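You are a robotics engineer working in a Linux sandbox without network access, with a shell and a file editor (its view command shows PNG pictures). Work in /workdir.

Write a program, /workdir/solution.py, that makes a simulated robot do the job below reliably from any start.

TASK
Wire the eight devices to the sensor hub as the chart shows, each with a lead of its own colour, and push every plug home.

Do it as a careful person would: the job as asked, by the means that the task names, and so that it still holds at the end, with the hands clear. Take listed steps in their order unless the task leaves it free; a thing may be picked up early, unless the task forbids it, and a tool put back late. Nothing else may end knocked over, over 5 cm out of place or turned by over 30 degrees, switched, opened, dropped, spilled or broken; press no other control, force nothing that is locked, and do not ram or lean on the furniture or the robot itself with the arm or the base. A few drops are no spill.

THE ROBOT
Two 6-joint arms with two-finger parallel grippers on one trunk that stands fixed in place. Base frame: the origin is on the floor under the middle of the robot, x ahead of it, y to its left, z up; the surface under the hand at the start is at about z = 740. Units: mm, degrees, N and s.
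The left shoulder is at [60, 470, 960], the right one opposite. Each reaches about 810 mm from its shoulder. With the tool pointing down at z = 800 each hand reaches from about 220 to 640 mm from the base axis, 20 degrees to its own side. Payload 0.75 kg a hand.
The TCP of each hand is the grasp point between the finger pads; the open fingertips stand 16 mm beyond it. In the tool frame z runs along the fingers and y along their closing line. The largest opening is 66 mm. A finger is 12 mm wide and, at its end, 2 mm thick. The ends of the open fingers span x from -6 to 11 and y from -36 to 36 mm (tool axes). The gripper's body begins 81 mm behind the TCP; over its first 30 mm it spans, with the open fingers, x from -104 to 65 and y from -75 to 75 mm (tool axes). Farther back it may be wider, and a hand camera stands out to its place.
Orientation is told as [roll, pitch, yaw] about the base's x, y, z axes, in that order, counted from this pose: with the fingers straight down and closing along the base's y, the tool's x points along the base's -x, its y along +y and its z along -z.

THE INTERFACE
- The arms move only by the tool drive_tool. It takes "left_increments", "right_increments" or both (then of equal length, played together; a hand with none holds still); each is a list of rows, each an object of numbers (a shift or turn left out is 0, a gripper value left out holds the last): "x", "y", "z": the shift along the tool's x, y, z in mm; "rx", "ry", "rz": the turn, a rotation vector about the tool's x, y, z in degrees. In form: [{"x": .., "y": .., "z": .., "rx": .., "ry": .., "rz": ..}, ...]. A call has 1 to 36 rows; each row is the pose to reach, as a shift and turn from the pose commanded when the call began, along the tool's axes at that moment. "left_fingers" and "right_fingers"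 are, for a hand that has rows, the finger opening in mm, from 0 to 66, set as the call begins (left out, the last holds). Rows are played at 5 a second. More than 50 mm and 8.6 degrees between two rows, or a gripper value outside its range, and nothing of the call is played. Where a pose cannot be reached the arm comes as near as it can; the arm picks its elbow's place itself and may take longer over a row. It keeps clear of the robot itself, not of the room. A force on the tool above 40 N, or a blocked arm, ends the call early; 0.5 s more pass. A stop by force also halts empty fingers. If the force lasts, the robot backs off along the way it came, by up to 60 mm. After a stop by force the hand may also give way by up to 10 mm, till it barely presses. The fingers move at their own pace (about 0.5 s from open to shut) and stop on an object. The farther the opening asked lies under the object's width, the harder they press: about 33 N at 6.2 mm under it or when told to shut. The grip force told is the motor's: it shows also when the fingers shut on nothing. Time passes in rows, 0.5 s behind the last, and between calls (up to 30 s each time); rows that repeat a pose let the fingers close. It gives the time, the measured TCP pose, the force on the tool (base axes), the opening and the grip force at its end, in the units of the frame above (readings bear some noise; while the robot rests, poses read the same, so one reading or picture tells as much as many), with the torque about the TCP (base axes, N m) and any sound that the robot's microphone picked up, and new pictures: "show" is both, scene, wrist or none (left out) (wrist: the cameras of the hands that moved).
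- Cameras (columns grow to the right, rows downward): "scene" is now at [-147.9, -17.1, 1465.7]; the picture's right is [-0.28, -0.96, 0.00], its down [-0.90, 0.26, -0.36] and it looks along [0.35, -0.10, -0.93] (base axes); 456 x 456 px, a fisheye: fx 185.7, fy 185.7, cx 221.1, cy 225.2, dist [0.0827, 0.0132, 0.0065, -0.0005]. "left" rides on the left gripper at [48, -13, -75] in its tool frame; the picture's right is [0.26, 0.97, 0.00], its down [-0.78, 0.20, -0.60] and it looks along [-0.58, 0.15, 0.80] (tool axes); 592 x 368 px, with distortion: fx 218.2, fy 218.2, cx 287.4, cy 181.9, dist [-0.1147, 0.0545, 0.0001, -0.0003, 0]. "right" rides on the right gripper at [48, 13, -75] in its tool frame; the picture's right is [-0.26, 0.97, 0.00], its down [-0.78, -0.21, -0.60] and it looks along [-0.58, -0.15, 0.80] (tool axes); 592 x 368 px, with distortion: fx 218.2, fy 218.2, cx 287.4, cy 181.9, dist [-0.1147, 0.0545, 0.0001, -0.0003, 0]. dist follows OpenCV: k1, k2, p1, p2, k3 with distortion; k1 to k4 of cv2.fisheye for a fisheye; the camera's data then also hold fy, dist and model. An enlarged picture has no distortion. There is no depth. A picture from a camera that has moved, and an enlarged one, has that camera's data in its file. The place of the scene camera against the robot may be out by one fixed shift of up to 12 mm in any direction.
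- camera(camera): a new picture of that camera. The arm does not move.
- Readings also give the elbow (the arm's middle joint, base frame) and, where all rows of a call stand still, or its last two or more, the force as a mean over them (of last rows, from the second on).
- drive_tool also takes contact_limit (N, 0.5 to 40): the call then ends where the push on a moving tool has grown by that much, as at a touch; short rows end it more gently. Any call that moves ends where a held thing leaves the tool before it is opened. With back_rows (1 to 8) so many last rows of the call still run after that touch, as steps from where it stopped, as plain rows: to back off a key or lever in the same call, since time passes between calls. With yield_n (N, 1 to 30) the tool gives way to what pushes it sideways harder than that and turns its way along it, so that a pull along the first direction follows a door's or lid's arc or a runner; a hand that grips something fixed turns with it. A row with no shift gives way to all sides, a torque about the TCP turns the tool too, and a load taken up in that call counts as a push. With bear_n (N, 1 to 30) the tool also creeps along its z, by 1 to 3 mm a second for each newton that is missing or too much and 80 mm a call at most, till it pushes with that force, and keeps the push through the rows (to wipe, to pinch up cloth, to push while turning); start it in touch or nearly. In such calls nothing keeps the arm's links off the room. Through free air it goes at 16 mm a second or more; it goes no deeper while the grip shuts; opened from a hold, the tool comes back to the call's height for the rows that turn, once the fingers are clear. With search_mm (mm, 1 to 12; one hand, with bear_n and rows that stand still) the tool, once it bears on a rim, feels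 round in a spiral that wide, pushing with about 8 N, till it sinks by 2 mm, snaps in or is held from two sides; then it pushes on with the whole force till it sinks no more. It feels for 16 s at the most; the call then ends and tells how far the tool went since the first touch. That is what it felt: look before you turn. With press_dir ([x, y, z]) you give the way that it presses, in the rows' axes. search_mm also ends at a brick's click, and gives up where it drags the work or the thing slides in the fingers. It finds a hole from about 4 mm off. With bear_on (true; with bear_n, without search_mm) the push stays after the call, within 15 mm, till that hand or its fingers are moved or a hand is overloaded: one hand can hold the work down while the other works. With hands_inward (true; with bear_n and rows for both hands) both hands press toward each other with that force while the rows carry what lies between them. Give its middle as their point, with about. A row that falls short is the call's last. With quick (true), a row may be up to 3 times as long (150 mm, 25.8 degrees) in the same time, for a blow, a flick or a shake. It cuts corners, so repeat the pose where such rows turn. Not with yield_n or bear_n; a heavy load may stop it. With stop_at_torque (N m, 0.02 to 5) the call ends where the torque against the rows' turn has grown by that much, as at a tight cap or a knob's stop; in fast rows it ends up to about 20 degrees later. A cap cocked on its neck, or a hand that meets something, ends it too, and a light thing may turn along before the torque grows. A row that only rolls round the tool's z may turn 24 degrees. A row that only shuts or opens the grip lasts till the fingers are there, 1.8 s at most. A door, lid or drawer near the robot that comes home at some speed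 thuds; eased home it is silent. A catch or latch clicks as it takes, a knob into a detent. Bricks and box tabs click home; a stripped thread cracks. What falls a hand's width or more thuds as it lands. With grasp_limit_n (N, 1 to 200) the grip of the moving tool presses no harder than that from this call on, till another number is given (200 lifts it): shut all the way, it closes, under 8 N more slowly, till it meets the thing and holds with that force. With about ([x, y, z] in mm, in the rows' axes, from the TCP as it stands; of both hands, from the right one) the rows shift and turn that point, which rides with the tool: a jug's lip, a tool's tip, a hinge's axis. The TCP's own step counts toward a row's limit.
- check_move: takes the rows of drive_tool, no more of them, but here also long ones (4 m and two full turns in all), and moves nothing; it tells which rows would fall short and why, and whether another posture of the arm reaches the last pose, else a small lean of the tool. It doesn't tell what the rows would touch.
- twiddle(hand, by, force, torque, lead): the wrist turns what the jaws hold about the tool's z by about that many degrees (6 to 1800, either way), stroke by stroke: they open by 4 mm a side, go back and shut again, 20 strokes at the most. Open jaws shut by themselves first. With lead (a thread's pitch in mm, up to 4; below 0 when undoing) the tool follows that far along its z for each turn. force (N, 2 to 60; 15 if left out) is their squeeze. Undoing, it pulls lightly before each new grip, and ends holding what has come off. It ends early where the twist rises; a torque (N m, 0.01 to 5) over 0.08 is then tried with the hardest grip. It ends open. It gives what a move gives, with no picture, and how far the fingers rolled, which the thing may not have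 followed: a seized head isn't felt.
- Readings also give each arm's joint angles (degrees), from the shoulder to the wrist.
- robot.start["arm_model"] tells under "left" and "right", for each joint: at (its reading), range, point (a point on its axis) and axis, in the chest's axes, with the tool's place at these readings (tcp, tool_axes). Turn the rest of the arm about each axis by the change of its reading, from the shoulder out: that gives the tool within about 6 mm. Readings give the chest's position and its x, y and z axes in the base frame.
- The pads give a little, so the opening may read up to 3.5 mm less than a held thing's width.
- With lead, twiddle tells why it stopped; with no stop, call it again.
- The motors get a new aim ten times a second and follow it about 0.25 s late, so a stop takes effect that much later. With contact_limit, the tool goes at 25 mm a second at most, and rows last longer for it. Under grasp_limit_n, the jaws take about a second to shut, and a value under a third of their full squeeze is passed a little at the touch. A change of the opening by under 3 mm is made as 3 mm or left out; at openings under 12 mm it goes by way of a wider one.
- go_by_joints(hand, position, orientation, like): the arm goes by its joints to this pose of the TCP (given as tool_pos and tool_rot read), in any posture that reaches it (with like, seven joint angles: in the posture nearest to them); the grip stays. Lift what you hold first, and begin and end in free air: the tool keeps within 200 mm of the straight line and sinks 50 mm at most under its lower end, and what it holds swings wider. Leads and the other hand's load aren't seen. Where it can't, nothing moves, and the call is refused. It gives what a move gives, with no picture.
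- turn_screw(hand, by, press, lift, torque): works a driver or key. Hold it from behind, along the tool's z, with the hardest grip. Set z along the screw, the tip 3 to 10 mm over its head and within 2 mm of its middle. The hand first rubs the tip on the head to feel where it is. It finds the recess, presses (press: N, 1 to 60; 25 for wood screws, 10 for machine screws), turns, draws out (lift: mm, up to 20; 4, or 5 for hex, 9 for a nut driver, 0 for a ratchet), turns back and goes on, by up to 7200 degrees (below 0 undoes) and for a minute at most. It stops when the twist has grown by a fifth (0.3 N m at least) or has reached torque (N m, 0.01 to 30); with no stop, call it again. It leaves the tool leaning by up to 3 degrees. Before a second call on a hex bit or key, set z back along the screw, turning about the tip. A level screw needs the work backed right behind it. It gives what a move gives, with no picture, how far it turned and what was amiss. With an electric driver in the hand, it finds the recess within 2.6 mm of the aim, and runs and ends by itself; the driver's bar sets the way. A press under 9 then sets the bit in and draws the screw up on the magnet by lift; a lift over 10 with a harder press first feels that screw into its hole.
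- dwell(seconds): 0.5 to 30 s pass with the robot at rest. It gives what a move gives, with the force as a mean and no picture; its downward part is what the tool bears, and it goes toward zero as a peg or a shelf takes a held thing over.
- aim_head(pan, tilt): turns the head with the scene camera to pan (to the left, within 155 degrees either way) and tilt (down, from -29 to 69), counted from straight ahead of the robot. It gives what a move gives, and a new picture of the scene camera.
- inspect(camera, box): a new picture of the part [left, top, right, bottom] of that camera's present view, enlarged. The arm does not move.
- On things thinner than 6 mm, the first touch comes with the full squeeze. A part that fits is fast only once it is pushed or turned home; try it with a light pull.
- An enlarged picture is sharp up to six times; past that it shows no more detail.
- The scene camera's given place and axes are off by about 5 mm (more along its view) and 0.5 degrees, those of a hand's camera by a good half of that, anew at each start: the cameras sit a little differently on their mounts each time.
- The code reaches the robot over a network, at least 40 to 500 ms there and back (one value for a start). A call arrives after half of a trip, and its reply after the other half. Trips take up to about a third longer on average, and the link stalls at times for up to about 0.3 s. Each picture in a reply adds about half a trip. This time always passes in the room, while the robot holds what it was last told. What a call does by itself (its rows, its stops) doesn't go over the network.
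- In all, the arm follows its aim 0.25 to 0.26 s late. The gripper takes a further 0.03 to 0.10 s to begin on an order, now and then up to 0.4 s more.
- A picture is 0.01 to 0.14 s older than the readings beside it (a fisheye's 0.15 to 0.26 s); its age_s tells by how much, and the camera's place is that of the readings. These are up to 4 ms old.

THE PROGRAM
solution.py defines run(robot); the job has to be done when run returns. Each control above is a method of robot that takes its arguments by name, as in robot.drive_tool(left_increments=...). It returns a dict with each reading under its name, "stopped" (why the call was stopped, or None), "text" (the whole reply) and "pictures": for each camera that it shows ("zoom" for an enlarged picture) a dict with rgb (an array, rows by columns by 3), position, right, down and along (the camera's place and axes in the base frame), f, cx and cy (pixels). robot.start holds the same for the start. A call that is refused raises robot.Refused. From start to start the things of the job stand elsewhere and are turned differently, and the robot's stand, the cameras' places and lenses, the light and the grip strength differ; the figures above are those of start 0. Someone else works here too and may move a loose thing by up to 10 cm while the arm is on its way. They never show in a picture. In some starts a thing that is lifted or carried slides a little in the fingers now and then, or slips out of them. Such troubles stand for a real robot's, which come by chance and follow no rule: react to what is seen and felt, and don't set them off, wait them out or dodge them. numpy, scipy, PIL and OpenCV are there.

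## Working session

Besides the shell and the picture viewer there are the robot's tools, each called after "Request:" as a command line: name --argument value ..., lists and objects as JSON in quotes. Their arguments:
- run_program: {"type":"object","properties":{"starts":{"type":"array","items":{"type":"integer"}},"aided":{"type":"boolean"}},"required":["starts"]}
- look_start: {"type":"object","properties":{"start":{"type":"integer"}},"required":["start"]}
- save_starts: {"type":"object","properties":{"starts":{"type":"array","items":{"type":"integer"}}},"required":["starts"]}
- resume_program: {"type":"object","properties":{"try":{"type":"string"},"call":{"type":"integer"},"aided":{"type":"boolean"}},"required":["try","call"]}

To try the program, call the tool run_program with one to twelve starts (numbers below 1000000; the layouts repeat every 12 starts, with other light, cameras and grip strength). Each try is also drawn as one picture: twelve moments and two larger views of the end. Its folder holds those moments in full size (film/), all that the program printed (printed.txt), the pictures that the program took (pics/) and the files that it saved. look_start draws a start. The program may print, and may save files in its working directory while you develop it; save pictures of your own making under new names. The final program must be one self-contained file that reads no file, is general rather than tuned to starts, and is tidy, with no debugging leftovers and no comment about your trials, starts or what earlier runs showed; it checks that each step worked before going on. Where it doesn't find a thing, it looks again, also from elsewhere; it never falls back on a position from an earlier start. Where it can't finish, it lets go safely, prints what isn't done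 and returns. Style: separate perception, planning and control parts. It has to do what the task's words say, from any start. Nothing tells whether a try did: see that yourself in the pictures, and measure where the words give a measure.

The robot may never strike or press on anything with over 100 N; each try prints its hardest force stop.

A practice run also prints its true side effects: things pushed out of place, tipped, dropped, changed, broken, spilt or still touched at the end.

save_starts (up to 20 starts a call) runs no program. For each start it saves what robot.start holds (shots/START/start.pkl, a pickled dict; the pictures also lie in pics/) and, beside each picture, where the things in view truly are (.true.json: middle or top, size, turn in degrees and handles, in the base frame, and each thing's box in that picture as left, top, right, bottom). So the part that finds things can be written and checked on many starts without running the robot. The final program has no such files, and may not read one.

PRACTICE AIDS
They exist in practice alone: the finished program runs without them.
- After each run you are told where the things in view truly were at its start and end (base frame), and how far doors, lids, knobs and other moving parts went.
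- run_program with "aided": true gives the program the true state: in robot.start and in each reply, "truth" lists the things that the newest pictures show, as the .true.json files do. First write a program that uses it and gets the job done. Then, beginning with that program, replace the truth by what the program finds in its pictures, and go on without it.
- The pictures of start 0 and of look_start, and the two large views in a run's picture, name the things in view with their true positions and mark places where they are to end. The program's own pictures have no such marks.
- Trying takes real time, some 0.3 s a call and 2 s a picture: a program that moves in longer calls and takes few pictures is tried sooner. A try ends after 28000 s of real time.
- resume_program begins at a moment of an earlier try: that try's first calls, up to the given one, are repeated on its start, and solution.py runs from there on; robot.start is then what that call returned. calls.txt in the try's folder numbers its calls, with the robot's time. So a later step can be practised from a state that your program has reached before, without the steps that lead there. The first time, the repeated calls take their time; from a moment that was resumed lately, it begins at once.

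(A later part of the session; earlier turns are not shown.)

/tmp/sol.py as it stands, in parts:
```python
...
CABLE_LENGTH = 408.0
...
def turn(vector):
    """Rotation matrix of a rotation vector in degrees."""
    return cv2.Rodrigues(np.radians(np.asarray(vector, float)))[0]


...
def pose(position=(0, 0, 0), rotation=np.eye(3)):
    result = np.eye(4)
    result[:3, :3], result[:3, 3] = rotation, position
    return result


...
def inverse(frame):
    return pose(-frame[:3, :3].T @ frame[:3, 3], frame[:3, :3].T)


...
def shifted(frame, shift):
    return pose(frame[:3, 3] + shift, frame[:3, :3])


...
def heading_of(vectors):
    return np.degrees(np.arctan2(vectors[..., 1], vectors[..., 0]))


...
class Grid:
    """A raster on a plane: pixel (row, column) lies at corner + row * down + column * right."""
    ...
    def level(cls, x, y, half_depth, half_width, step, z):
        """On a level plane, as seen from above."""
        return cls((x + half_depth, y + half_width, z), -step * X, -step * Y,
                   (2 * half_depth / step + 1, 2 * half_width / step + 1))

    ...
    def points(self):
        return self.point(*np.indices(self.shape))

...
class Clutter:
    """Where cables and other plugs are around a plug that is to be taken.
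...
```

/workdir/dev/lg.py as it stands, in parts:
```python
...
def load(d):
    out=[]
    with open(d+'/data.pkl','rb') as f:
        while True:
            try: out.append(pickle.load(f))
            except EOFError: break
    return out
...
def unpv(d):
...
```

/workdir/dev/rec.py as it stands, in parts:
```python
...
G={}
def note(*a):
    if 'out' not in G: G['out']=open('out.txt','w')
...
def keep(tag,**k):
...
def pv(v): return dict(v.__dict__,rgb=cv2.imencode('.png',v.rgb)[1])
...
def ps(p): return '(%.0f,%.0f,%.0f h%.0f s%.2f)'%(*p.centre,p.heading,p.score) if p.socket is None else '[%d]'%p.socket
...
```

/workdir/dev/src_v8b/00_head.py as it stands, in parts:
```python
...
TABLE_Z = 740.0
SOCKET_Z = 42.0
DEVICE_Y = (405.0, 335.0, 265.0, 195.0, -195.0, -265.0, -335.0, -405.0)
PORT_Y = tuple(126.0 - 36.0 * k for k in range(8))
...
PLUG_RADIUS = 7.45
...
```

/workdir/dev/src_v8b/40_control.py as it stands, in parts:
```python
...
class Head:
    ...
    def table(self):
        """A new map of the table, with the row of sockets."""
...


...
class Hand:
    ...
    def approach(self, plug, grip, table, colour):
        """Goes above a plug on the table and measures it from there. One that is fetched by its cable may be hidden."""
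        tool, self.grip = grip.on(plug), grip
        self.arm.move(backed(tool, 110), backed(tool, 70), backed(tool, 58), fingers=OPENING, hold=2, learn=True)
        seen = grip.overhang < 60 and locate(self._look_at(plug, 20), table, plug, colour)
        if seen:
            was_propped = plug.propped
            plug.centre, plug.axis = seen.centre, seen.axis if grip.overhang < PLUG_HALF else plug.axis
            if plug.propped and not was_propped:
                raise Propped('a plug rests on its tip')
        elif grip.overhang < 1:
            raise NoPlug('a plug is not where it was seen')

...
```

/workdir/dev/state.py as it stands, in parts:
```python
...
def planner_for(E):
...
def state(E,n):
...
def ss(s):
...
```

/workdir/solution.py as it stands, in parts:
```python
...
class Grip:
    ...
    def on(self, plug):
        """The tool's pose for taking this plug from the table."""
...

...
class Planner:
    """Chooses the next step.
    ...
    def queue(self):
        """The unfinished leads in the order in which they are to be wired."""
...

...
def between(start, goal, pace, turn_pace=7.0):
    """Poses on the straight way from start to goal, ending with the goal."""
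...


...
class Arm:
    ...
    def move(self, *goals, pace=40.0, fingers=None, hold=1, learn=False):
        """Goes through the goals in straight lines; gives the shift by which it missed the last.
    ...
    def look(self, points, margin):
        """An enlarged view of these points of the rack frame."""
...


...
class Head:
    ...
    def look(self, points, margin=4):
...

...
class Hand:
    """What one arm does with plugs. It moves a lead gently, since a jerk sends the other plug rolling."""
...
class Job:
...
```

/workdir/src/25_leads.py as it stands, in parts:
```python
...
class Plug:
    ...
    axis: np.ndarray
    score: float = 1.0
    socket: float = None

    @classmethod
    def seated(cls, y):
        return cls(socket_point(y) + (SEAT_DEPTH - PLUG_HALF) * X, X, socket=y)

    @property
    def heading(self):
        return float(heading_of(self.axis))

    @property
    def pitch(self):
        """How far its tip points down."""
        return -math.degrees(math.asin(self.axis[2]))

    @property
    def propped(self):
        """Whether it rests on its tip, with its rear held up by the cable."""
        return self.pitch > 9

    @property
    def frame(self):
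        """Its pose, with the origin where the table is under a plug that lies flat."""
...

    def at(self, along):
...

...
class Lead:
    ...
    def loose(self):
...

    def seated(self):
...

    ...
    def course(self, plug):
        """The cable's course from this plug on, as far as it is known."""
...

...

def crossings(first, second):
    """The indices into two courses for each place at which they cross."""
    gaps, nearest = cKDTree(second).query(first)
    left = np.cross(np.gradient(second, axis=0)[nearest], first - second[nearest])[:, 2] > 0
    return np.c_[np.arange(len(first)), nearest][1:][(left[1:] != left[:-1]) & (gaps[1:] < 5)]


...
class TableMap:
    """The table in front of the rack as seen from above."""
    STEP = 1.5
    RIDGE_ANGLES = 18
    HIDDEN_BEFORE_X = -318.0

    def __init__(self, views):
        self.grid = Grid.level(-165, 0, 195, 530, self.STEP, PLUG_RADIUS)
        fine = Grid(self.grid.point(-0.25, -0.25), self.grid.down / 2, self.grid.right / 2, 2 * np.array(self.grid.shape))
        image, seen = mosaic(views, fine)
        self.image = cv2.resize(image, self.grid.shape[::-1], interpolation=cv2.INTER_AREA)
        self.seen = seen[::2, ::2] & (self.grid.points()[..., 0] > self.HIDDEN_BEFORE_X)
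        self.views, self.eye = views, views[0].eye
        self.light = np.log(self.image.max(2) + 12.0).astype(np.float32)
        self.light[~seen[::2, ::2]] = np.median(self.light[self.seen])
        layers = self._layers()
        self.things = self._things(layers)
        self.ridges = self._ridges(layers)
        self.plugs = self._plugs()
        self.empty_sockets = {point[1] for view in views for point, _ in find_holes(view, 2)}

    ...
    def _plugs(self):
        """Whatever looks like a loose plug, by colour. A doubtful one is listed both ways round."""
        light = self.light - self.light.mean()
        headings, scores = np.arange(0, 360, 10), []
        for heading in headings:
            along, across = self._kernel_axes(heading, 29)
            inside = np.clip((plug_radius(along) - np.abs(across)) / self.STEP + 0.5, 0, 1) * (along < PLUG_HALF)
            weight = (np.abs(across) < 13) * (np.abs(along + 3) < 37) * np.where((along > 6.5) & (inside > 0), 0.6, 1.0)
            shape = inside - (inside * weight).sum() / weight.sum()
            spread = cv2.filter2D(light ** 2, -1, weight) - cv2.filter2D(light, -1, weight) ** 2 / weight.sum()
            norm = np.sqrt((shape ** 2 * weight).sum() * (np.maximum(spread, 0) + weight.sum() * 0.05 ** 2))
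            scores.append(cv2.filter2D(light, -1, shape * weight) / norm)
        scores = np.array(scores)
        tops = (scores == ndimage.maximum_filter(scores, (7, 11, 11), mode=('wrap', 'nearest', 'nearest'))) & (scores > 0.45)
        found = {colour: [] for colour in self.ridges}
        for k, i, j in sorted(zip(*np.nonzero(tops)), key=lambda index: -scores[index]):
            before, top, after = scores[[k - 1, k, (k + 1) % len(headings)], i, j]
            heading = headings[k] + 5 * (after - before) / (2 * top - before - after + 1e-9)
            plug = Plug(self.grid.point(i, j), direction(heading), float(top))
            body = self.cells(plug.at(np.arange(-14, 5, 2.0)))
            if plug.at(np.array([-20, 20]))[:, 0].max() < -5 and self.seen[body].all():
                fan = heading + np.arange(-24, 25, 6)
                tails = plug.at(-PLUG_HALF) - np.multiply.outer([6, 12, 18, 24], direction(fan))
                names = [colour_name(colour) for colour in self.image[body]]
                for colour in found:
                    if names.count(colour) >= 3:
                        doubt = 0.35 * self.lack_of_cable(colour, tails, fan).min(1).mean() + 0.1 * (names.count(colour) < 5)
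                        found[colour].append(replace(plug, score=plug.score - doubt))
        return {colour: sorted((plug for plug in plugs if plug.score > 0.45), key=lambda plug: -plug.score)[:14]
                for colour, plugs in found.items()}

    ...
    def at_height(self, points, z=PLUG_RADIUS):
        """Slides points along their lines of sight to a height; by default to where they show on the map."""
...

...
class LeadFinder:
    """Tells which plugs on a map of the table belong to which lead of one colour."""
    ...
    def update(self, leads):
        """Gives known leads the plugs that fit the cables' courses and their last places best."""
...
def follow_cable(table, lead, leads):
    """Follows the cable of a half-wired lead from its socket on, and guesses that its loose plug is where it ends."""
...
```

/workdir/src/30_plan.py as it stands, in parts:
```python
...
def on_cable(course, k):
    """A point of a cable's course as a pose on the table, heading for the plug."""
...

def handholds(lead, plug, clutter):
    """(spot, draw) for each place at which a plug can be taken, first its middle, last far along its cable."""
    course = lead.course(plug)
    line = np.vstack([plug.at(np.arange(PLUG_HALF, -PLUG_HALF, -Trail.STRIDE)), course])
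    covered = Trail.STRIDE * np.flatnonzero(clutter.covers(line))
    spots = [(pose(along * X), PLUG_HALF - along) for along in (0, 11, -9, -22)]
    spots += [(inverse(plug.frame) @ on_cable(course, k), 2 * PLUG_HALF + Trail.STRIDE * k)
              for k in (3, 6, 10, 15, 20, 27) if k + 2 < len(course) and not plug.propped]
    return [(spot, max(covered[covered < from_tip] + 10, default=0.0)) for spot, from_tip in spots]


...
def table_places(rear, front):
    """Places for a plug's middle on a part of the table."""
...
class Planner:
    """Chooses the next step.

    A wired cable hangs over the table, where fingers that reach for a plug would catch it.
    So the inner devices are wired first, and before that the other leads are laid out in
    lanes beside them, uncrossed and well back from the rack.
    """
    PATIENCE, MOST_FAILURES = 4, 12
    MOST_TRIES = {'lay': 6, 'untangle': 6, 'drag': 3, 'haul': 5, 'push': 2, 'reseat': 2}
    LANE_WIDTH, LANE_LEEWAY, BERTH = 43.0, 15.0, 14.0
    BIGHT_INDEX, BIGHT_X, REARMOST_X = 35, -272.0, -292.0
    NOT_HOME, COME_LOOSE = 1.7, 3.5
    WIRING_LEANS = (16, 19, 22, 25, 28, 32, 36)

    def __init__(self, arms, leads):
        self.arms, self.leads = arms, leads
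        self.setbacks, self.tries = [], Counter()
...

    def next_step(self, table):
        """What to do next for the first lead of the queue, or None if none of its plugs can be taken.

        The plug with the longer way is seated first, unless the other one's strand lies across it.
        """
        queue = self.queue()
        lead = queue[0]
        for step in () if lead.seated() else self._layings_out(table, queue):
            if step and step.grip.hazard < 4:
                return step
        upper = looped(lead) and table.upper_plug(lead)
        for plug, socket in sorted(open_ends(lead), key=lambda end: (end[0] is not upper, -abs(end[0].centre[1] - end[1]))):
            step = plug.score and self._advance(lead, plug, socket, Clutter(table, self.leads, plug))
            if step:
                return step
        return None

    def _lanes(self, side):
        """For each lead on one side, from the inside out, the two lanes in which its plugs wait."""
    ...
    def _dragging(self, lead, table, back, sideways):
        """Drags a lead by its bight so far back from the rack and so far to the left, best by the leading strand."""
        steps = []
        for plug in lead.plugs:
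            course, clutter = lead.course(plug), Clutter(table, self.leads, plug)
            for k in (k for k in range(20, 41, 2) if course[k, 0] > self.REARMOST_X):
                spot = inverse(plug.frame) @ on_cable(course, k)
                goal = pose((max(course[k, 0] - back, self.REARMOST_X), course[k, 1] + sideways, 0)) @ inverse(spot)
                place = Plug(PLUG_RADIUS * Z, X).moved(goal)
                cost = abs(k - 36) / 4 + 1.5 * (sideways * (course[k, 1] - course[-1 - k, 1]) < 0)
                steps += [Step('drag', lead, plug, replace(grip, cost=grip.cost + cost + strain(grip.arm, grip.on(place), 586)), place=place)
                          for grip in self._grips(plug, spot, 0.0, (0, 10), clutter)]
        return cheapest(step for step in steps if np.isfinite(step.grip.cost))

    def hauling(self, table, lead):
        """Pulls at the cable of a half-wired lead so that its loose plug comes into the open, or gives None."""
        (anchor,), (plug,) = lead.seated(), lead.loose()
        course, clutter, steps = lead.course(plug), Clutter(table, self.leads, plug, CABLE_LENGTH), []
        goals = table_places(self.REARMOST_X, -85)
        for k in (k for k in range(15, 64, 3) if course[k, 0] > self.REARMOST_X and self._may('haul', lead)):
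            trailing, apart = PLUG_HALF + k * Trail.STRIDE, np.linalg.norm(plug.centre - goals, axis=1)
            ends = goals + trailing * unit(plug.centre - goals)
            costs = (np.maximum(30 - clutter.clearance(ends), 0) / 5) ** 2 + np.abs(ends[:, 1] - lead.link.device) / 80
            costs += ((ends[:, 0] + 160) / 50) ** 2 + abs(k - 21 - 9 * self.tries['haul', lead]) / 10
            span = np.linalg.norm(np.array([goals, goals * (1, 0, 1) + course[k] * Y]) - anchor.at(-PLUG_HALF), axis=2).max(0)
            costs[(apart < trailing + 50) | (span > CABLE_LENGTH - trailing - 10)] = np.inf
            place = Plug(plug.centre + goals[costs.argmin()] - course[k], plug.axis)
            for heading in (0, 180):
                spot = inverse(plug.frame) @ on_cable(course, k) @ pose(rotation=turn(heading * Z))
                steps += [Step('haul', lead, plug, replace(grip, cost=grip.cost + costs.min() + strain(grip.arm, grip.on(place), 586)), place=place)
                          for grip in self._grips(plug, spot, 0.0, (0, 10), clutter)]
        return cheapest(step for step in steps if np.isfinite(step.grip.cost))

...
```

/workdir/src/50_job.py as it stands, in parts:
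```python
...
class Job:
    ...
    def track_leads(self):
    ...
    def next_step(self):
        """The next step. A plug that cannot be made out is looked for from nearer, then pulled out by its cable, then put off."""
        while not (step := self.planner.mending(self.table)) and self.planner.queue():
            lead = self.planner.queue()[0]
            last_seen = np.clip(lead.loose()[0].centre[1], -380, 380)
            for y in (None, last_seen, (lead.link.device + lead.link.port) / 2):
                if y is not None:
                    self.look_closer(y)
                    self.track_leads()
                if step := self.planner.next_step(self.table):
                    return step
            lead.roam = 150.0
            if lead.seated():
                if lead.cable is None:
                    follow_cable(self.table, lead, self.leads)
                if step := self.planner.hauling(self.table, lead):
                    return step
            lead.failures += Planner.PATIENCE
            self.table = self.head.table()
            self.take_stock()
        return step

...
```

```bash
cd /workdir; cat dev/mkres.py dev/res.py; cat dev/lg.py; sed -n '655,700p' runs/035_start82/calls.txt | tr '\n' ';' | cut -c1-900; awk '$1>=655 && $1<=697' runs/035_start82/out.txt | cut -c1-170 | head -50
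```

```text
# mkres.py RUNDIR CALL: writes dev/res.py, a stub that takes up the recorded leads when a try is resumed
exec(open('dev/lg.py').read())
import base64
E=load(sys.argv[1]); n=int(sys.argv[2])
st=[e for e in E if e['tag']=='log'][0]['start']
Ls=[e for e in E if e['tag']=='leads' and e['n']<=n][-1]['leads']
def plain(x):
    if isinstance(x,np.ndarray): return x.tolist()
    if isinstance(x,np.generic): return x.item()
    if isinstance(x,dict): return {k:plain(v) for k,v in x.items()}
    if isinstance(x,(list,tuple)): return [plain(v) for v in x]
    return x
open('dev/res.py','w').write('''

SAVED=%r
LEADS=%r
_run2=run
def run(robot):
    if robot.start.get('clock',0)>1:
        pics={s:robot.camera(camera=s)['pictures'][s] for s in('left','right')}
        st=dict(SAVED); st.update(robot.start); st.update(robot.dwell(seconds=0.5)); st['pictures']=pics
        class R:
            start=st; Refused=robot.Refused
            def __getattr__(s,n): return getattr(robot,n)
        def find_leads(job):
            job.table=job.head.table()
            job.leads[:]=[Lead(l['colour'],[Plug(np.array(p[0]),np.array(p[1]),*p[2:]) for p in l['plugs']],[k for k in job.links if k.device==l['link'][0]][0],roam=l['roam']) for l in LEADS]
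            job.take_stock()
        Job.find_leads=find_leads
        return _run2(R())
    _run2(robot)
'''%(plain({k:st[k] for k in('arm_model','chest position','chest axes')}),plain([dict(l,cable=None) for l in Ls])))


SAVED={'arm_model': {'left': {'at': [40.93, 9.16, 0.0, 84.57, 0.02, 87.49, 40.7], 'range': [[-175.0, 175.0], [-104.0, 70.0], [0.0, 0.0], [2.0, 178.0], [-175.0, 175.0], [-105.0, 126.0], [-175.0, 175.0]], 'point': [[60.0, 470.0, -48.1], [60.0, 470.0, 0.0], [60.0, 470.0, 0.0], [140.5, 400.2, 286.7], [291.3, 269.4, 273.7], [366.7, 204.1, 267.1], [365.0, 205.5, 162.4]], 'axis': [[0.0, 0.0, -1.0], [0.6552, 0.7555, 0.0], [0.0, 0.0, 0.0], [0.6552, 0.7555, 0.0], [-0.7539, 0.6538, 0.0652], [0.6551, 0.7555, -0.0003], [0.0163, -0.0138, 0.9998]], 'slides': [False, False, False, False, False, False, False], 'tcp': [363.5, 206.8, 67.4], 'tool_axes': [[-0.9999, 0.0031, 0.0156], [0.0033, 0.9999, 0.0138], [-0.0155, 0.0138, -0.9998]]}, 'right': {'at': [52.71, 20.31, 0.0, 74.3, 0.05, 86.69, 52.49], 'range': [[-175.0, 175.0], [-104.0, 70.0], [0.0, 0.0], [2.0, 178.0], [-175.0, 175.0], [-105.0, 126.0], [-175.0, 175.0]], 'point': [[60.0, -470.0, -48.0], [60.0, -470.0, 0.0], [60.0, -470.0, 0.0], [156.9, -342.7, 260.7], [277.7, -184.1, 244.6], [338.1, -104.8, 236.6], [336.6, -106.6, 131.8]], 'axis': [[0.0, 0.0, 1.0], [-0.7956, 0.6058, 0.0], [0.0, 0.0, 0.0], [-0.7956, 0.6058, 0.0], [0.6039, 0.793, -0.0804], [-0.7956, 0.6059, 0.0009], [-0.0144, -0.0175, -0.9997]], 'slides': [False, False, False, False, False, False, False], 'tcp': [335.3, -108.3, 36.9], 'tool_axes': [[-0.9999, -0.0029, 0.0137], [-0.0031, 0.9998, -0.0174], [-0.0136, -0.0175, -0.9998]]}}, 'chest position': [-0.1, 0.1, 960.2], 'chest axes': [[1.0, -0.0002, 0.0], [0.0002, 1.0, 0.0], [0.0, 0.0, 1.0]]}
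LEADS=[{'colour': 'yellow', 'plugs': [[[-17.5, -265.0, 42.0], [1.0, 0.0, 0.0], 1.0, -265.0], [[-17.5, -126.0, 42.0], [1.0, 0.0, 0.0], 1.0, -126.0]], 'link': [-265.0, -126.0], 'cable': None, 'roam': 50.0, 'failures': 0}, {'colour': 'yellow', 'plugs': [[[-17.5, 90.0, 42.0], [1.0, 0.0, 0.0], 1.0, 90.0], [[-114.0, 458.0, 7.45], [0.9999913295680432, 0.004164227267724764, 0.0], 0.0, None]], 'link': [405.0, 90.0], 'cable': None, 'roam': 50.0, 'failures': 0}, {'colour': 'yellow', 'plugs': [[[-87.0, -476.5, 7.45], [0.9993372306911971, -0.03640191415913783, -0.0], 0.7826002836227417, None], [[-90.0, -407.5, 7.45], [0.9841452649028731, 0.17736430748392892, 0.0], 0.8496840000152588, None]], 'link': [-405.0, -90.0], 'cable': None, 'roam': 8.0, 'failures': 0}, {'colour': 'yellow', 'plugs': [[[-17.5, 265.0, 42.0], [1.0, 0.0, 0.0], 1.0, 265.0], [[-17.5, -18.0, 42.0], [1.0, 0.0, 0.0], 1.0, -18.0]], 'link': [265.0, -18.0], 'cable': None, 'roam': 50.0, 'failures': 0}, {'colour': 'grey', 'plugs': [[[-17.5, 18.0, 42.0], [1.0, 0.0, 0.0], 1.0, 18.0], [[-17.5, 335.0, 42.0], [1.0, 0.0, 0.0], 1.0, 335.0]], 'link': [335.0, 18.0], 'cable': None, 'roam': 50.0, 'failures': 0}, {'colour': 'grey', 'plugs': [[[-17.5, 126.0, 42.0], [1.0, 0.0, 0.0], 1.0, 126.0], [[-17.5, 195.0, 42.0], [1.0, 0.0, 0.0], 1.0, 195.0]], 'link': [195.0, 126.0], 'cable': None, 'roam': 50.0, 'failures': 0}, {'colour': 'grey', 'plugs': [[[-17.5, 54.0, 42.0], [1.0, 0.0, 0.0], 1.0, 54.0], [[-17.5, -195.0, 42.0], [1.0, 0.0, 0.0], 1.0, -195.0]], 'link': [-195.0, 54.0], 'cable': None, 'roam': 50.0, 'failures': 0}, {'colour': 'grey', 'plugs': [[[-17.5, -335.0, 42.0], [1.0, 0.0, 0.0], 1.0, -335.0], [[-17.5, -54.0, 42.0], [1.0, 0.0, 0.0], 1.0, -54.0]], 'link': [-335.0, -54.0], 'cable': None, 'roam': 50.0, 'failures': 0}]
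_run2=run
def run(robot):
    if robot.start.get('clock',0)>1:
        pics={s:robot.camera(camera=s)['pictures'][s] for s in('left','right')}
        st=dict(SAVED); st.update(robot.start); st.update(robot.dwell(seconds=0.5)); st['pictures']=pics
        class R:
            start=st; Refused=robot.Refused
            def __getattr__(s,n): return getattr(robot,n)
        def find_leads(job):
            job.table=job.head.table()
            job.leads[:]=[Lead(l['colour'],[Plug(np.array(p[0]),np.array(p[1]),*p[2:]) for p in l['plugs']],[k for k in job.links if k.device==l['link'][0]][0],roam=l['roam']) for l in LEADS]
            job.take_stock()
        Job.find_leads=find_leads
        return _run2(R())
    _run2(robot)
import pickle,sys,numpy as np
exec(open('/tmp/sol.py').read())
np.set_printoptions(suppress=True,linewidth=200,precision=2)
def load(d):
    out=[]
    with open(d+'/data.pkl','rb') as f:
        while True:
            try: out.append(pickle.load(f))
            except EOFError: break
    return out
def reading(r,side): return pose(r[side+'_tool_pos'],Rotation.from_euler('xyz',r[side+'_tool_rot'],degrees=True).as_matrix()@FINGERS_DOWN)
def unpv(d):
    v=View.__new__(View); v.__dict__.update(d); v.rgb=cv2.imdecode(d['rgb'],1); return v
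def aims(L):
    st=L['start']; aim={s:reading(st,s) for s in('left','right')}
    for n,(name,k,r) in enumerate(L['log'],1):
        if name=='go_by_joints': aim[k['hand']]=pose(k['position'],FINGERS_DOWN)
        if name=='drive_tool':
            s='left' if 'left_increments' in k else 'right'
            row=k[s+'_increments'][-1]; aim[s]=aim[s]@small_pose(np.array([row.get(c,0) for c in('x','y','z','rx','ry','rz')]))
            yield n,s,aim[s],r,k
            if r['stopped']: aim[s]=reading(r,s)
655 1041.1 s inspect;656 1043.3 s drive_tool;657 1049.8 s inspect;658 1049.9 s inspect;659 1050.1 s inspect;660 1057.9 s drive_tool;661 1058.0 s inspect;662 1059.7 s drive_tool;663 1060.7 s drive_tool;664 1061.8 s drive_tool;665 1062.8 s drive_tool;666 1063.8 s drive_tool;667 1064.8 s drive_tool;668 1065.8 s drive_tool;669 1067.2 s drive_tool;670 1069.7 s drive_tool;671 1077.5 s drive_tool;672 1079.2 s drive_tool;673 1079.3 s inspect;674 1080.9 s drive_tool;675 1081.9 s drive_tool;676 1082.9 s drive_tool;677 1085.2 s drive_tool;678 1086.4 s drive_tool;679 1087.6 s drive_tool;680 1089.0 s drive_tool;681 1090.0 s drive_tool;682 1091.4 s drive_tool;683 1093.2 s drive_tool;684 1096.1 s drive_tool;685 1096.2 s inspect;686 1096.3 s inspect;687 1096.5 s inspect;688 1103.0 s drive_tool;689 1103.1 s inspect;690 1104.8 s drive_tool;691 1104.9 s inspect;692 1106.4 s drive_tool;693 1113.9 s drive_to
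656 1043s leads 1:(-84,454,7 h11 s0.00) (-92,482,7 h2 s0.00) ? | 8:(-106,-464,7 h-0 s0.84) (-100,-484,7 h9 s0.80)
659 1043s leads 1:(-84,454,7 h11 s0.00) (-92,482,7 h2 s0.00) ? | 8:(-106,-464,7 h-0 s0.84) (-100,-484,7 h9 s0.80)
659 1043s STEP seat 8 right (-106,-464,7 h-0 s0.84) -> -90.0 spot 0 draw 0 lean 16 roll 0/8 hazard 1.0 cost 2.6
660 1058s     move [-127.05 -462.26   73.89] miss [ 2.46 -0.84 -0.56] F [-6.7  0.2  3.3] trim [-0.2  -0.18 -0.5 ] j4 24
661 1058s   fit [-1.66  1.46 -0.25] [-0.   -0.47 -0.17] z 7.2 score 0.81
662 1060s     move [-118.21 -460.74   37.36] miss [-0.36  0.53  1.14] F [-6.3  1.   3.8] trim [-0.14 -0.37 -0.39] j4 18
663 1061s     move [-116.01 -460.76   29.67] miss [-0.62  0.38 -0.3 ] F [-6.3  0.4  3.8] trim [-0.14 -0.37 -0.39] j4 17
664 1062s     move [-114.9  -460.77   25.83] miss [-0.12  0.26 -0.52] F [-6.2  0.2  4.7] trim [-0.14 -0.37 -0.39] j4 17
665 1063s     move [-113.8  -460.78   21.98] miss [ 0.17  0.07 -0.07] F [-6.2  0.8  4.5] trim [-0.14 -0.37 -0.39] j4 16
666 1064s     move [-112.7  -460.79   18.14] miss [-0.51  0.01 -0.28] F [-6.4  0.9  3.8] trim [-0.14 -0.37 -0.39] j4 16
667 1065s     move [-112.15 -460.8    16.21] miss [-0.53 -0.22 -0.28] F [-6.2  1.3  5.1] trim [-0.14 -0.37 -0.39] j4 15
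668 1066s     move [-111.6  -460.8    14.29] miss [-0.3  -0.26 -2.01] F [-8.8  0.1 10.9] trim [-0.14 -0.37 -0.39] j4 15
669 1067s   width 13.5 32.6
670 1070s     move [-132.93 -460.58   88.69] miss [-0.05  0.11 -0.96] F [ 8.1  0.  -5.1] trim [-0.14 -0.37 -0.39] j4 26
672 1079s     move [-46.68 -91.26  51.  ] miss [ 0.79  0.4  -0.21] F [-10.9  -5.7   2.3] trim [-0.16 -0.27 -0.53] j4 43
673 1079s   fit [ 0.19 -0.02 -0.3 ] [-0.   -0.38  0.35] z 42.1 score 0.76
673 1079s   fit [ 0.38 -0.03 -0.48] [-0.   -0.41  0.6 ] z 41.9 score 0.76
673 1079s   hole [0.51 0.52] tip [-16.61   0.44   0.17]
673 1079s   held dlean -0.4 [ 0.78  1.04 -1.58]
674 1081s     move [-39.81 -91.73  51.7 ] miss [-0.51  0.1   0.75] F [-10.7  -6.4   1.9] trim [-0.13 -0.38 -0.44] j4 44
675 1082s     move [-35.81 -91.73  51.7 ] miss [1.18 0.03 0.66] F [-10.6  -6.8   2.3] trim [-0.18 -0.35 -0.57] j4 44
676 1083s     move [-33.31 -91.73  51.7 ] miss [-0.54 -0.51  0.16] F [-10.   -5.7   1.3] trim [-0.18 -0.44 -0.44] j4 45
677 1085s     press 9 tip [  5.37 -89.28  41.7 ] F [-19.2  -6.    0.1] lead 40
678 1086s     press 14 tip [  6.89 -89.14  41.8 ] F [-24.9  -6.1   1.4] lead 56
679 1088s    ! ['heard: snap'] None
679 1088s     press 17.5 tip [ 11.31 -89.33  42.56] F [-23.9  -2.   -0.4] lead 65
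683 1093s     move [ -39.16 -102.29  118.43] miss [-0.42  1.86 -1.59] F [12.2  8.1 -3. ] trim [-0.18 -0.44 -0.44] j4 52
683 1093s SEATED
687 1096s leads 1:(-78,-98,7 h-179 s0.57) (-300,-118,7 h-161 s0.59) | 8:[-90] (-100,-484,7 h9 s0.00) ?
687 1096s CLOSER -380.0
688 1103s     move [-272. -380.  215.] miss [ 0.33  1.51 -0.33] F [-5.7 -3.6 -1.7] trim [-0.18 -0.44 -0.44] j4 71
690 1105s     move [-186. -380.  230.] miss [ 2.22  0.23 -1.88] F [-6.1 -0.4 -1.1] trim [-0.18 -0.44 -0.44] j4 57
692 1106s leads 1:(-78,-98,7 h-179 s0.57) (-300,-118,7 h-161 s0.59) | 8:[-90] (-100,-484,7 h9 s0.00) ?
692 1106s CLOSER -247.5
693 1114s     move [-272.  -247.5  215. ] miss [-0.82 -2.29 -2.82] F [-4.5 -5.8 -1.7] trim [-0.18 -0.44 -0.44] j4 70
695 1116s     move [-186.  -247.5  230. ] miss [ 1.27 -0.63 -2.54] F [-6.5 -2.9 -1.7] trim [-0.18 -0.44 -0.44] j4 61
697 1118s leads 1:(-78,-98,7 h-179 s0.57) (-300,-118,7 h-161 s0.59) | 8:[-90] (-100,-484,7 h9 s0.00) ?
697 1118s STEP haul 8 right (-454,-179,7 h-158 s0.00) -> (-262,-365,7 h-158 s1.00) spot -184 draw 0 lean 0 roll 0/0 hazard 4.0 cost 12.4
```

```bash
cd /workdir; cp -r src dev/src_v8c; python - <<'E'
import re
def sub(f,a,b):
    s=open(f).read(); assert s.count(a)==1,(f,a,s.count(a)); open(f,'w').write(s.replace(a,b))
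L='src/25_leads.py'
sub(L,'''    @property
    def heading(self):
        return float(heading_of(self.axis))
''','''    @property
    def certain(self):
        """Whether it showed clearly; a bend or a crossing of cables can pass for a plug that did not."""
        return self.score > 0.63

    @property
    def heading(self):
        return float(heading_of(self.axis))
''')
sub(L,'''    """The table in front of the rack as seen from above."""
    STEP = 1.5
    RIDGE_ANGLES = 18
    HIDDEN_BEFORE_X = -318.0

    def __init__(self, views):
        self.grid = Grid.level(-165, 0, 195, 530, self.STEP, PLUG_RADIUS)
''','''    """The table in front of the rack and beside it, as seen from above."""
    STEP = 1.5
    RIDGE_ANGLES = 18
    HIDDEN_BEFORE_X = -318.0

    def __init__(self, views):
        self.grid = Grid.level(-115.5, 0, 244.5, 570.5, self.STEP, PLUG_RADIUS)
''')
sub(L,'''        self.seen = seen[::2, ::2] & (self.grid.points()[..., 0] > self.HIDDEN_BEFORE_X)
''','''        shown = seen[::2, ::2] & off_rack(self.grid.points(), -31)
        self.seen = shown & (self.grid.points()[..., 0] > self.HIDDEN_BEFORE_X)
''')
sub(L,'''        self.light[~seen[::2, ::2]] = np.median''','''        self.light[~shown] = np.median''')
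sub(L,'''            if plug.at(np.array([-20, 20]))[:, 0].max() < -5 and self.seen[body].all():''','''            if off_rack(plug.at(np.array([-20, 20])), 5).all() and self.seen[body].all():''')
sub(L,'''def crossings(first, second):''','''def off_rack(points, margin):
    """Whether points lie so far before the rack's face, or beyond its ends."""
    return (points[..., 0] < -margin) | (np.abs(points[..., 1]) > RACK_HALF_WIDTH + margin)


def crossings(first, second):''')
sub('src/00_head.py','SOCKET_Z = 42.0\n','RACK_HALF_WIDTH = 480.0\nSOCKET_Z = 42.0\n')

P='src/30_plan.py'
sub(P,'''if k + 2 < len(course) and not plug.propped]''','''if k + 2 < len(course) and plug.certain and not plug.propped]''')
sub(P,"""'haul': 5,""","""'haul': 7,""")
sub(P,'''    def next_step(self, table):
        """What to do next for the first lead of the queue, or None if none of its plugs can be taken.

        The plug with the longer way is seated first, unless the other one's strand lies across it.
        """''','''    def next_step(self, table, daring=False):
        """What to do next for the first lead of the queue, or None if none of its plugs can be taken.

        The plug with the longer way is seated first, unless the other one's strand lies across it.
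        Only a daring step takes a risk for a plug that may not be there.
        """''')
sub(P,'''            if step:
                return step
        return None

    def _lanes''','''            if step and (plug.certain or daring or step.grip.hazard < 3 and len(self.setbacks) < 2):
                return step
        return None

    def _lanes''')
sub(P,'''        steps = []
        for plug in lead.plugs:
            course, clutter''','''        steps = []
        for plug in (plug for plug in lead.plugs if plug.certain):
            course, clutter''')
sub(P,'''        """Pulls at the cable of a half-wired lead so that its loose plug comes into the open, or gives None."""
        (anchor,), (plug,) = lead.seated(), lead.loose()
''','''        """Pulls at the cable of a half-wired lead so that its loose plug comes into the open, or gives None.

        The cable may arch, so after a miss the fingers go higher along the line of sight.
        """
        (anchor,), (plug,), height = lead.seated(), lead.loose(), PLUG_RADIUS + 22 * (len(self.setbacks) % 3)
''')
sub(P,'''            for heading in (0, 180):
                spot = inverse(plug.frame) @ on_cable(course, k) @ pose(rotation=turn(heading * Z))
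''','''            rise = (table.at_height(course[k], height) - course[k]) * (1, 1, 0.7)
            for heading in (0, 180):
                spot = inverse(plug.frame) @ shifted(on_cable(course, k), rise) @ pose(rotation=turn(heading * Z))
''')
C='src/40_control.py'
sub(C,'''        """Goes above a plug on the table and measures it from there. One that is fetched by its cable may be hidden."""''',
'''        """Goes above a plug on the table and measures it from there. A certain one that is fetched by its cable may be hidden."""''')
sub(C,'''        elif grip.overhang < 1:
            raise NoPlug''','''        elif grip.overhang < (1 if plug.certain else 60):
            raise NoPlug''')
J='src/50_job.py'
sub(J,'''                if lead.cable is None:
                    follow_cable(self.table, lead, self.leads)
                if step := self.planner.hauling(self.table, lead):
                    return step
''','''                if lead.cable is None or not lead.loose()[0].certain:
                    follow_cable(self.table, lead, self.leads)
                if step := self.planner.hauling(self.table, lead):
                    return step
                self.track_leads()
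            if step := self.planner.next_step(self.table, daring=True):
                return step
''')
E
bash dev/mk.sh; cat > dev/f7.py <<'E'
# phantoms in the new part of the map
exec(open('dev/lg.py').read())
import time
for st in range(78,90):
    E=load(f'runs/035_start{st}'); Ts=[e for e in E if e['tag']=='table' and len(e['views'])==3]
    for T in (Ts[0],Ts[len(Ts)//3],Ts[-1]):
        t=time.time(); m=TableMap([unpv(v) for v in T['views']]); t=time.time()-t
        out=['%s(%.0f,%.0f h%.0f s%.2f)'%(c[0],*p.centre[:2],p.heading,p.score) for c in m.plugs for p in m.plugs[c] if p.centre[0]>-25 or abs(p.centre[1])>505]
        if out: print(st,T['n'],*out)
    if st==82:
        cv2.imwrite('/tmp/m.png',np.vstack([np.clip(m.image*m.seen[...,None],0,255).astype(np.uint8)[...,::-1],cv2.cvtColor((m.ridges['yellow'].max(0)*255).astype(np.uint8),8),cv2.cvtColor((m.ridges['grey'].max(0)*255).astype(np.uint8),8)]))
print(t)
E
python dev/f7.py
```

```text
78 48 y(102,-488 h172 s0.55) g(-208,-560 h179 s0.51) g(126,-571 h180 s0.49) g(-200,-560 h-0 s0.49)
78 339 y(102,-488 h173 s0.55) g(-206,-560 h180 s0.51) g(124,-571 h180 s0.49) g(129,-571 h0 s0.49)
78 1083 y(102,-488 h173 s0.54) g(-206,-560 h180 s0.51) g(128,-571 h180 s0.50)
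79 48 g(126,-571 h180 s0.56) g(129,-571 h0 s0.56) g(88,-571 h0 s0.53) g(81,-571 h180 s0.53) g(80,-571 h0 s0.52)
79 276 g(124,-571 h180 s0.57) g(129,-571 h0 s0.56) g(82,-571 h0 s0.53) g(82,-571 h180 s0.53)
79 900 g(129,-571 h0 s0.56) g(123,-571 h180 s0.55) g(88,-571 h0 s0.53) g(81,-571 h180 s0.52) g(-196,-562 h179 s0.50)
80 48 y(102,-488 h173 s0.55) g(-206,-559 h178 s0.52) g(-201,-560 h-6 s0.47)
80 301 y(102,-488 h173 s0.55) g(-206,-559 h178 s0.52) g(-201,-560 h-6 s0.47)
80 928 y(102,-488 h173 s0.55) g(-206,-559 h178 s0.52)
81 48 y(100,-490 h174 s0.56) g(-204,-560 h178 s0.51)
81 300 y(100,-490 h174 s0.56) g(-204,-560 h179 s0.51)
81 957 g(-204,-560 h179 s0.51)
82 48 g(129,-571 h0 s0.53) g(126,-571 h180 s0.53) g(-202,-559 h179 s0.52) g(75,-571 h180 s0.50)
82 593 y(54,503 h20 s0.89) y(30,544 h20 s0.70) g(129,-571 h0 s0.53) g(126,-571 h180 s0.53) g(-202,-559 h179 s0.52)
82 1391 y(54,503 h20 s0.89) y(30,544 h20 s0.71) g(126,-571 h180 s0.52) g(129,-571 h0 s0.52) g(-202,-559 h179 s0.52)
83 48 y(104,-490 h173 s0.55) g(-210,-559 h179 s0.52)
83 428 y(104,-490 h173 s0.55) g(-208,-559 h179 s0.52)
83 1325 g(-208,-559 h179 s0.52)
84 48 y(102,-490 h173 s0.56) g(-200,-560 h179 s0.52)
84 461 y(102,-490 h173 s0.55) g(-200,-560 h179 s0.52) g(-195,-560 h-0 s0.48)
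84 1415 y(102,-490 h173 s0.55) g(-200,-560 h179 s0.52)
85 48 y(100,-488 h173 s0.54) g(-201,-560 h179 s0.51)
85 244 y(100,-488 h173 s0.54) g(-201,-560 h179 s0.51) g(-194,-560 h-0 s0.47)
85 830 g(-24,146 h-71 s0.51) g(-201,-560 h179 s0.51) g(-22,50 h-90 s0.49)
86 48 g(-212,-559 h179 s0.52)
86 366 g(-212,-559 h179 s0.52)
86 1174 g(-212,-559 h179 s0.52)
87 48 y(100,-488 h172 s0.54) y(-183,509 h141 s0.54) g(-213,-559 h180 s0.53)
87 321 y(100,-488 h172 s0.54) g(-213,-559 h180 s0.53)
87 1000 g(-213,-559 h180 s0.53)
88 48 y(100,-488 h172 s0.55) g(-204,-560 h179 s0.51)
88 583 y(100,-488 h172 s0.55) g(-204,-560 h179 s0.52)
88 1624 y(100,-488 h172 s0.55) g(-204,-560 h179 s0.52)
89 48 g(129,-571 h180 s0.50)
89 313 g(-201,-562 h179 s0.50) g(129,-571 h180 s0.49)
89 980 g(129,-571 h180 s0.50) g(-201,-562 h179 s0.50)
6.015446901321411
```

View /tmp/m.png

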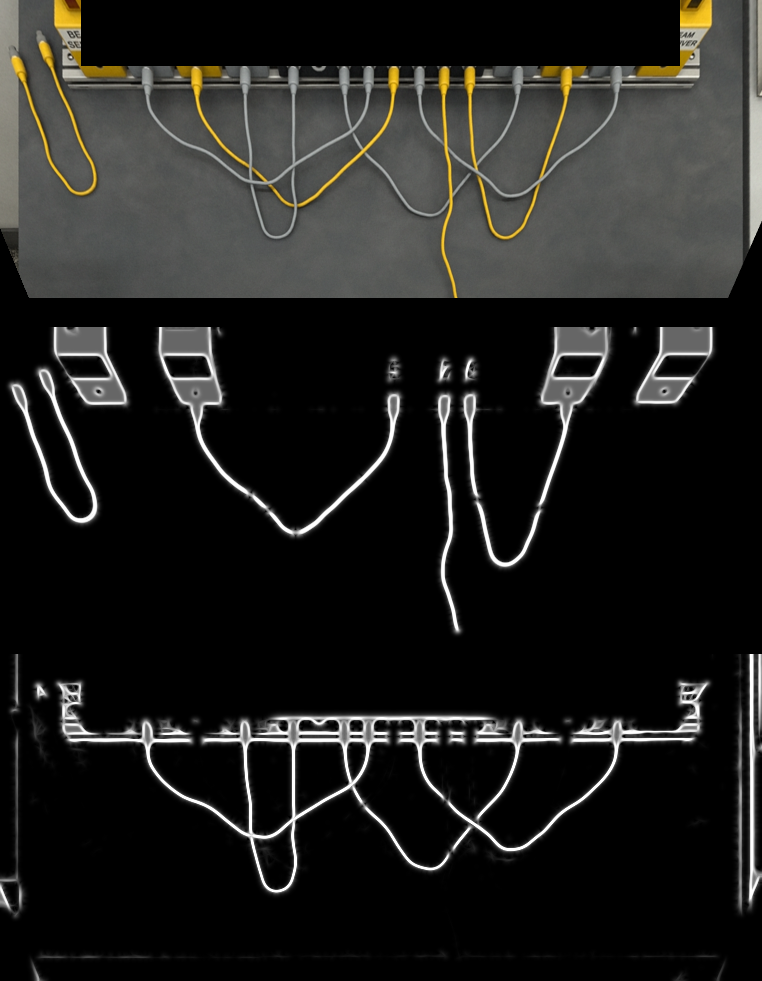

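```bash
cd /workdir; python - <<'E'
def sub(f,a,b):
    s=open(f).read(); assert s.count(a)==1,(f,a,s.count(a)); open(f,'w').write(s.replace(a,b))
L='src/25_leads.py'
sub(L,'''        shown = seen[::2, ::2] & off_rack(self.grid.points(), -31)
        self.seen = shown & (self.grid.points()[..., 0] > self.HIDDEN_BEFORE_X)
''','''        self.seen = seen[::2, ::2] & (self.grid.points()[..., 0] > self.HIDDEN_BEFORE_X)
        self.image[~(seen[::2, ::2] & off_rack(self.grid.points(), -31))] = np.median(self.image[self.seen], 0)
''')
sub(L,'''        self.light[~shown] = np.median(self.light[self.seen])
''','')
sub(L,'''        """Whatever looks like a loose plug, by colour. A doubtful one is listed both ways round."""''',
'''        """Whatever looks like a loose plug, by colour. A doubtful one is listed both ways round.

        The table's edges and the rack's ends look like plugs too, so only certain ones count there.
        """''')
sub(L,'''        return {colour: sorted((plug for plug in plugs if plug.score > 0.45), key=lambda plug: -plug.score)[:14]
                for colour, plugs in found.items()}''','''        return {colour: sorted((plug for plug in plugs if plug.certain or plug.score > 0.45 and plug.centre[0] < 0 and abs(plug.centre[1]) < 520),
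                               key=lambda plug: -plug.score)[:14] for colour, plugs in found.items()}''')
E
bash dev/mk.sh; python dev/mkres.py runs/035_start82 659
cat > dev/film.py <<'E'


Job.MOST_STEPS=7
_carry0=Hand._carry
def _carry(h,*goals):
    if not G.get('filmed') and len(goals)==4:
        G['filmed']=1; job=G['job']
        def snap(): keep('film',view=pv(job.head.look([(x,y,0) for x in(-400,0) for y in(-560,-40)],1)))
        snap()
        for p in between(h.arm.tool,goals[0],48):
            h.arm.move(p,pace=h.GENTLE_PACE,hold=0); snap()
        r=_carry0(h,*goals); snap(); return r
    return _carry0(h,*goals)
Hand._carry=_carry
_fl=Job.next_step
def _ns(job):
    if not G.get('first'):
        G['first']=1
        for l in job.leads:
            if l.link.device==405: l.failures=4
    return _fl(job)
Job.next_step=_ns
E
sed -i 's/for st in range(78,90)/for st in (79,82)/' dev/f7.py; python dev/f7.py & 
python - <<'E'
exec(open('dev/state.py').read())
E=load('runs/035_start82'); table,leads=state(E,659); arms=planner_for(E)
for c in table.plugs: LeadFinder(table,c).update([l for l in leads if l.colour==c and l.loose()]) if any(l.colour==c and l.loose() for l in leads) else 0
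P=Planner(arms,leads)
for l in P.queue(): print(l.link,[ps(p) for p in l.plugs],l.cable is not None and len(l.cable))
print(ss(P.next_step(table)))
table,leads=state(E,697); P=Planner(arms,leads); l=[l for l in leads if l.link.device==-405][0]
follow_cable(table,l,leads)
for k in range(3):
    s=P.hauling(table,l); print(ss(s), s.grip.on(s.plug)[:3,3]); P.setbacks.append((s.plug.frame@s.grip.spot)[:3,3]); P.note(s)
E
wait; bash dev/mk.sh dev/rec.py dev/film.py dev/res.py; python -c "import ast;ast.parse(open('solution.py').read())"
```

```text
the yellow lead from device 8 from the left to port 7 ['(-106,-464,7 h-0 p0 s0.84)', '(-100,-484,7 h9 p-0 s0.80)'] 103
the yellow lead from device 1 from the left to port 2 ['(54,503,7 h20 p-0 s0.89)', '(30,544,7 h20 p-0 s0.70)'] 101
seat 8 right (-106,-464,7 h-0 p0 s0.84) -> -90.0 spot 0 draw 0 l16 r0/8 hz 1.0 c2.9
haul 8 right (-454,-179,7 h-158 p-0 s0.00) -> (-262,-365,7 h-158 p-0 s1.00) spot 184 draw 0 l0 r0/0 hz 4.0 c12.4 [-285.49 -111.22   16.  ]
haul 8 right (-454,-179,7 h-158 p-0 s0.00) -> (-262,-365,7 h-158 p-0 s1.00) spot 174 draw 0 l0 r0/0 hz 4.0 c11.5 [-299.01 -102.53   31.4 ]
haul 8 right (-454,-179,7 h-158 p-0 s0.00) -> (-262,-365,7 h-158 p-0 s1.00) spot 166 draw 0 l10 r0/0 hz 0.3 c6.9 [-312.21  -99.17   48.29]
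82 593 y(54,503 h20 s0.89) y(30,544 h20 s0.70)
82 1391 y(54,503 h20 s0.89) y(30,544 h20 s0.71)
5.719724178314209
```

```bash
cd /workdir; python - <<'E'
def sub(f,a,b):
    s=open(f).read(); assert s.count(a)==1,(f,a,s.count(a)); open(f,'w').write(s.replace(a,b))
P='src/30_plan.py'
sub(P,'''        (anchor,), (plug,), height = lead.seated(), lead.loose(), PLUG_RADIUS + 22 * (len(self.setbacks) % 3)
        course, clutter, steps = lead.course(plug), Clutter(table, self.leads, plug, CABLE_LENGTH), []
        goals = table_places(self.REARMOST_X, -85)
''','''        (anchor,), (plug,), rise = lead.seated(), lead.loose(), 22 * (len(self.setbacks) % 3)
        course, clutter = table.at_height(lead.course(plug), PLUG_RADIUS + rise), Clutter(table, self.leads, plug, CABLE_LENGTH)
        goals, steps = table_places(self.REARMOST_X, -85), []
''')
sub(P,'''            rise = (table.at_height(course[k], height) - course[k]) * (1, 1, 0.7)
''','')
sub(P,'''shifted(on_cable(course, k), rise) @ pose(rotation=turn(heading * Z))''','''on_cable(course, k) @ pose(0.7 * rise * Z, turn(heading * Z))''')
E
bash dev/mk.sh; python - <<'E'
exec(open('dev/state.py').read())
E=load('runs/035_start82');arms=planner_for(E)
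table,leads=state(E,697); P=Planner(arms,leads); l=[l for l in leads if l.link.device==-405][0]
follow_cable(table,l,leads)
for k in range(3):
    s=P.hauling(table,l); print(ss(s), s.grip.on(s.plug)[:3,3],s.grip.on(s.place)[:3,3]); P.setbacks.append((s.plug.frame@s.grip.spot)[:3,3]); P.note(s)
E
bash dev/mk.sh dev/rec.py dev/film.py dev/res.py
```

```text
haul 8 right (-454,-179,7 h-158 p-0 s0.00) -> (-262,-365,7 h-158 p-0 s1.00) spot 184 draw 0 l0 r0/0 hz 4.0 c12.4 [-285.49 -111.22   16.  ] [ -93.17 -297.07   16.  ]
haul 8 right (-454,-179,7 h-158 p-0 s0.00) -> (-317,-52,-15 h-158 p-0 s1.00) spot 243 draw 0 l10 r8/0 hz 1.2 c23.6 [-233.01  -84.35   34.7 ] [-95.56  42.9   34.7 ]
haul 8 right (-454,-179,7 h-158 p-0 s0.00) -> (-292,-42,-37 h-158 p-0 s1.00) spot 221 draw 0 l10 r8/0 hz 0.0 c19.7 [-257.84  -85.68   50.1 ] [-95.54  51.07  50.1 ]
```

```bash
cd /workdir; python - <<'E'
exec(open('dev/state.py').read())
E=load('runs/035_start82');arms=planner_for(E)
table,leads=state(E,697); P=Planner(arms,leads); l=[l for l in leads if l.link.device==-405][0]
follow_cable(table,l,leads)
c0=cheapest
def cheapest(steps):
    steps=list(steps); seen=set()
    for s in sorted(steps,key=lambda s:s.grip.cost):
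        if round(s.grip.overhang) not in seen: seen.add(round(s.grip.overhang)); print('   ',ss(s),s.grip.on(s.plug)[:3,3],s.grip.on(s.place)[:3,3])
    return c0(steps)
for k in range(2):
    s=P.hauling(table,l); P.setbacks.append((s.plug.frame@s.grip.spot)[:3,3]); P.note(s); print()
print(l.course(l.loose()[0])[30:60:3])
E
```

```text
    haul 8 right (-454,-179,7 h-158 p-0 s0.00) -> (-262,-365,7 h-158 p-0 s1.00) spot 184 draw 0 l0 r0/0 hz 4.0 c12.4 [-285.49 -111.22   16.  ] [ -93.17 -297.07   16.  ]
    haul 8 right (-454,-179,7 h-158 p-0 s0.00) -> (-352,-115,7 h-158 p-0 s1.00) spot 272 draw 0 l10 r0/0 hz 6.7 c29.1 [-198.53 -103.01   17.49] [-96.4  -39.41  17.49]
    haul 8 right (-454,-179,7 h-158 p-0 s0.00) -> (-342,-149,7 h-158 p-0 s1.00) spot 264 draw 0 l10 r0/0 hz 8.0 c29.2 [-209.55  -96.18   17.49] [-97.   -66.44  17.49]
    haul 8 right (-454,-179,7 h-158 p-0 s0.00) -> (-331,-48,7 h-158 p-0 s1.00) spot 254 draw 0 l10 r8/0 hz 6.2 c29.4 [-219.4   -87.83   19.3 ] [-95.56  42.9   19.3 ]

    haul 8 right (-454,-179,7 h-158 p-0 s0.00) -> (-317,-52,-15 h-158 p-0 s1.00) spot 243 draw 0 l10 r8/0 hz 1.2 c23.6 [-233.01  -84.35   34.7 ] [-95.56  42.9   34.7 ]
    haul 8 right (-454,-179,7 h-158 p-0 s0.00) -> (-338,-119,-15 h-158 p-0 s1.00) spot 260 draw 0 l10 r0/0 hz 5.6 c27.1 [-212.79  -99.27   32.89] [-96.4  -39.41  32.89]
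    haul 8 right (-454,-179,7 h-158 p-0 s0.00) -> (-328,-153,-15 h-158 p-0 s1.00) spot 252 draw 0 l10 r0/0 hz 8.0 c28.3 [-219.27  -84.67   32.89] [-92.77 -58.49  32.89]

[[-317.69 -123.63    7.45]
 [-306.56 -119.14    7.45]
 [-295.44 -114.64    7.45]
 [-284.31 -110.15    7.45]
 [-273.54 -104.89    7.45]
 [-262.44 -100.41    7.45]
 [-251.21  -96.17    7.45]
 [-239.75  -92.81    7.45]
 [-227.8   -91.77    7.45]
 [-215.84  -90.72    7.45]]
```

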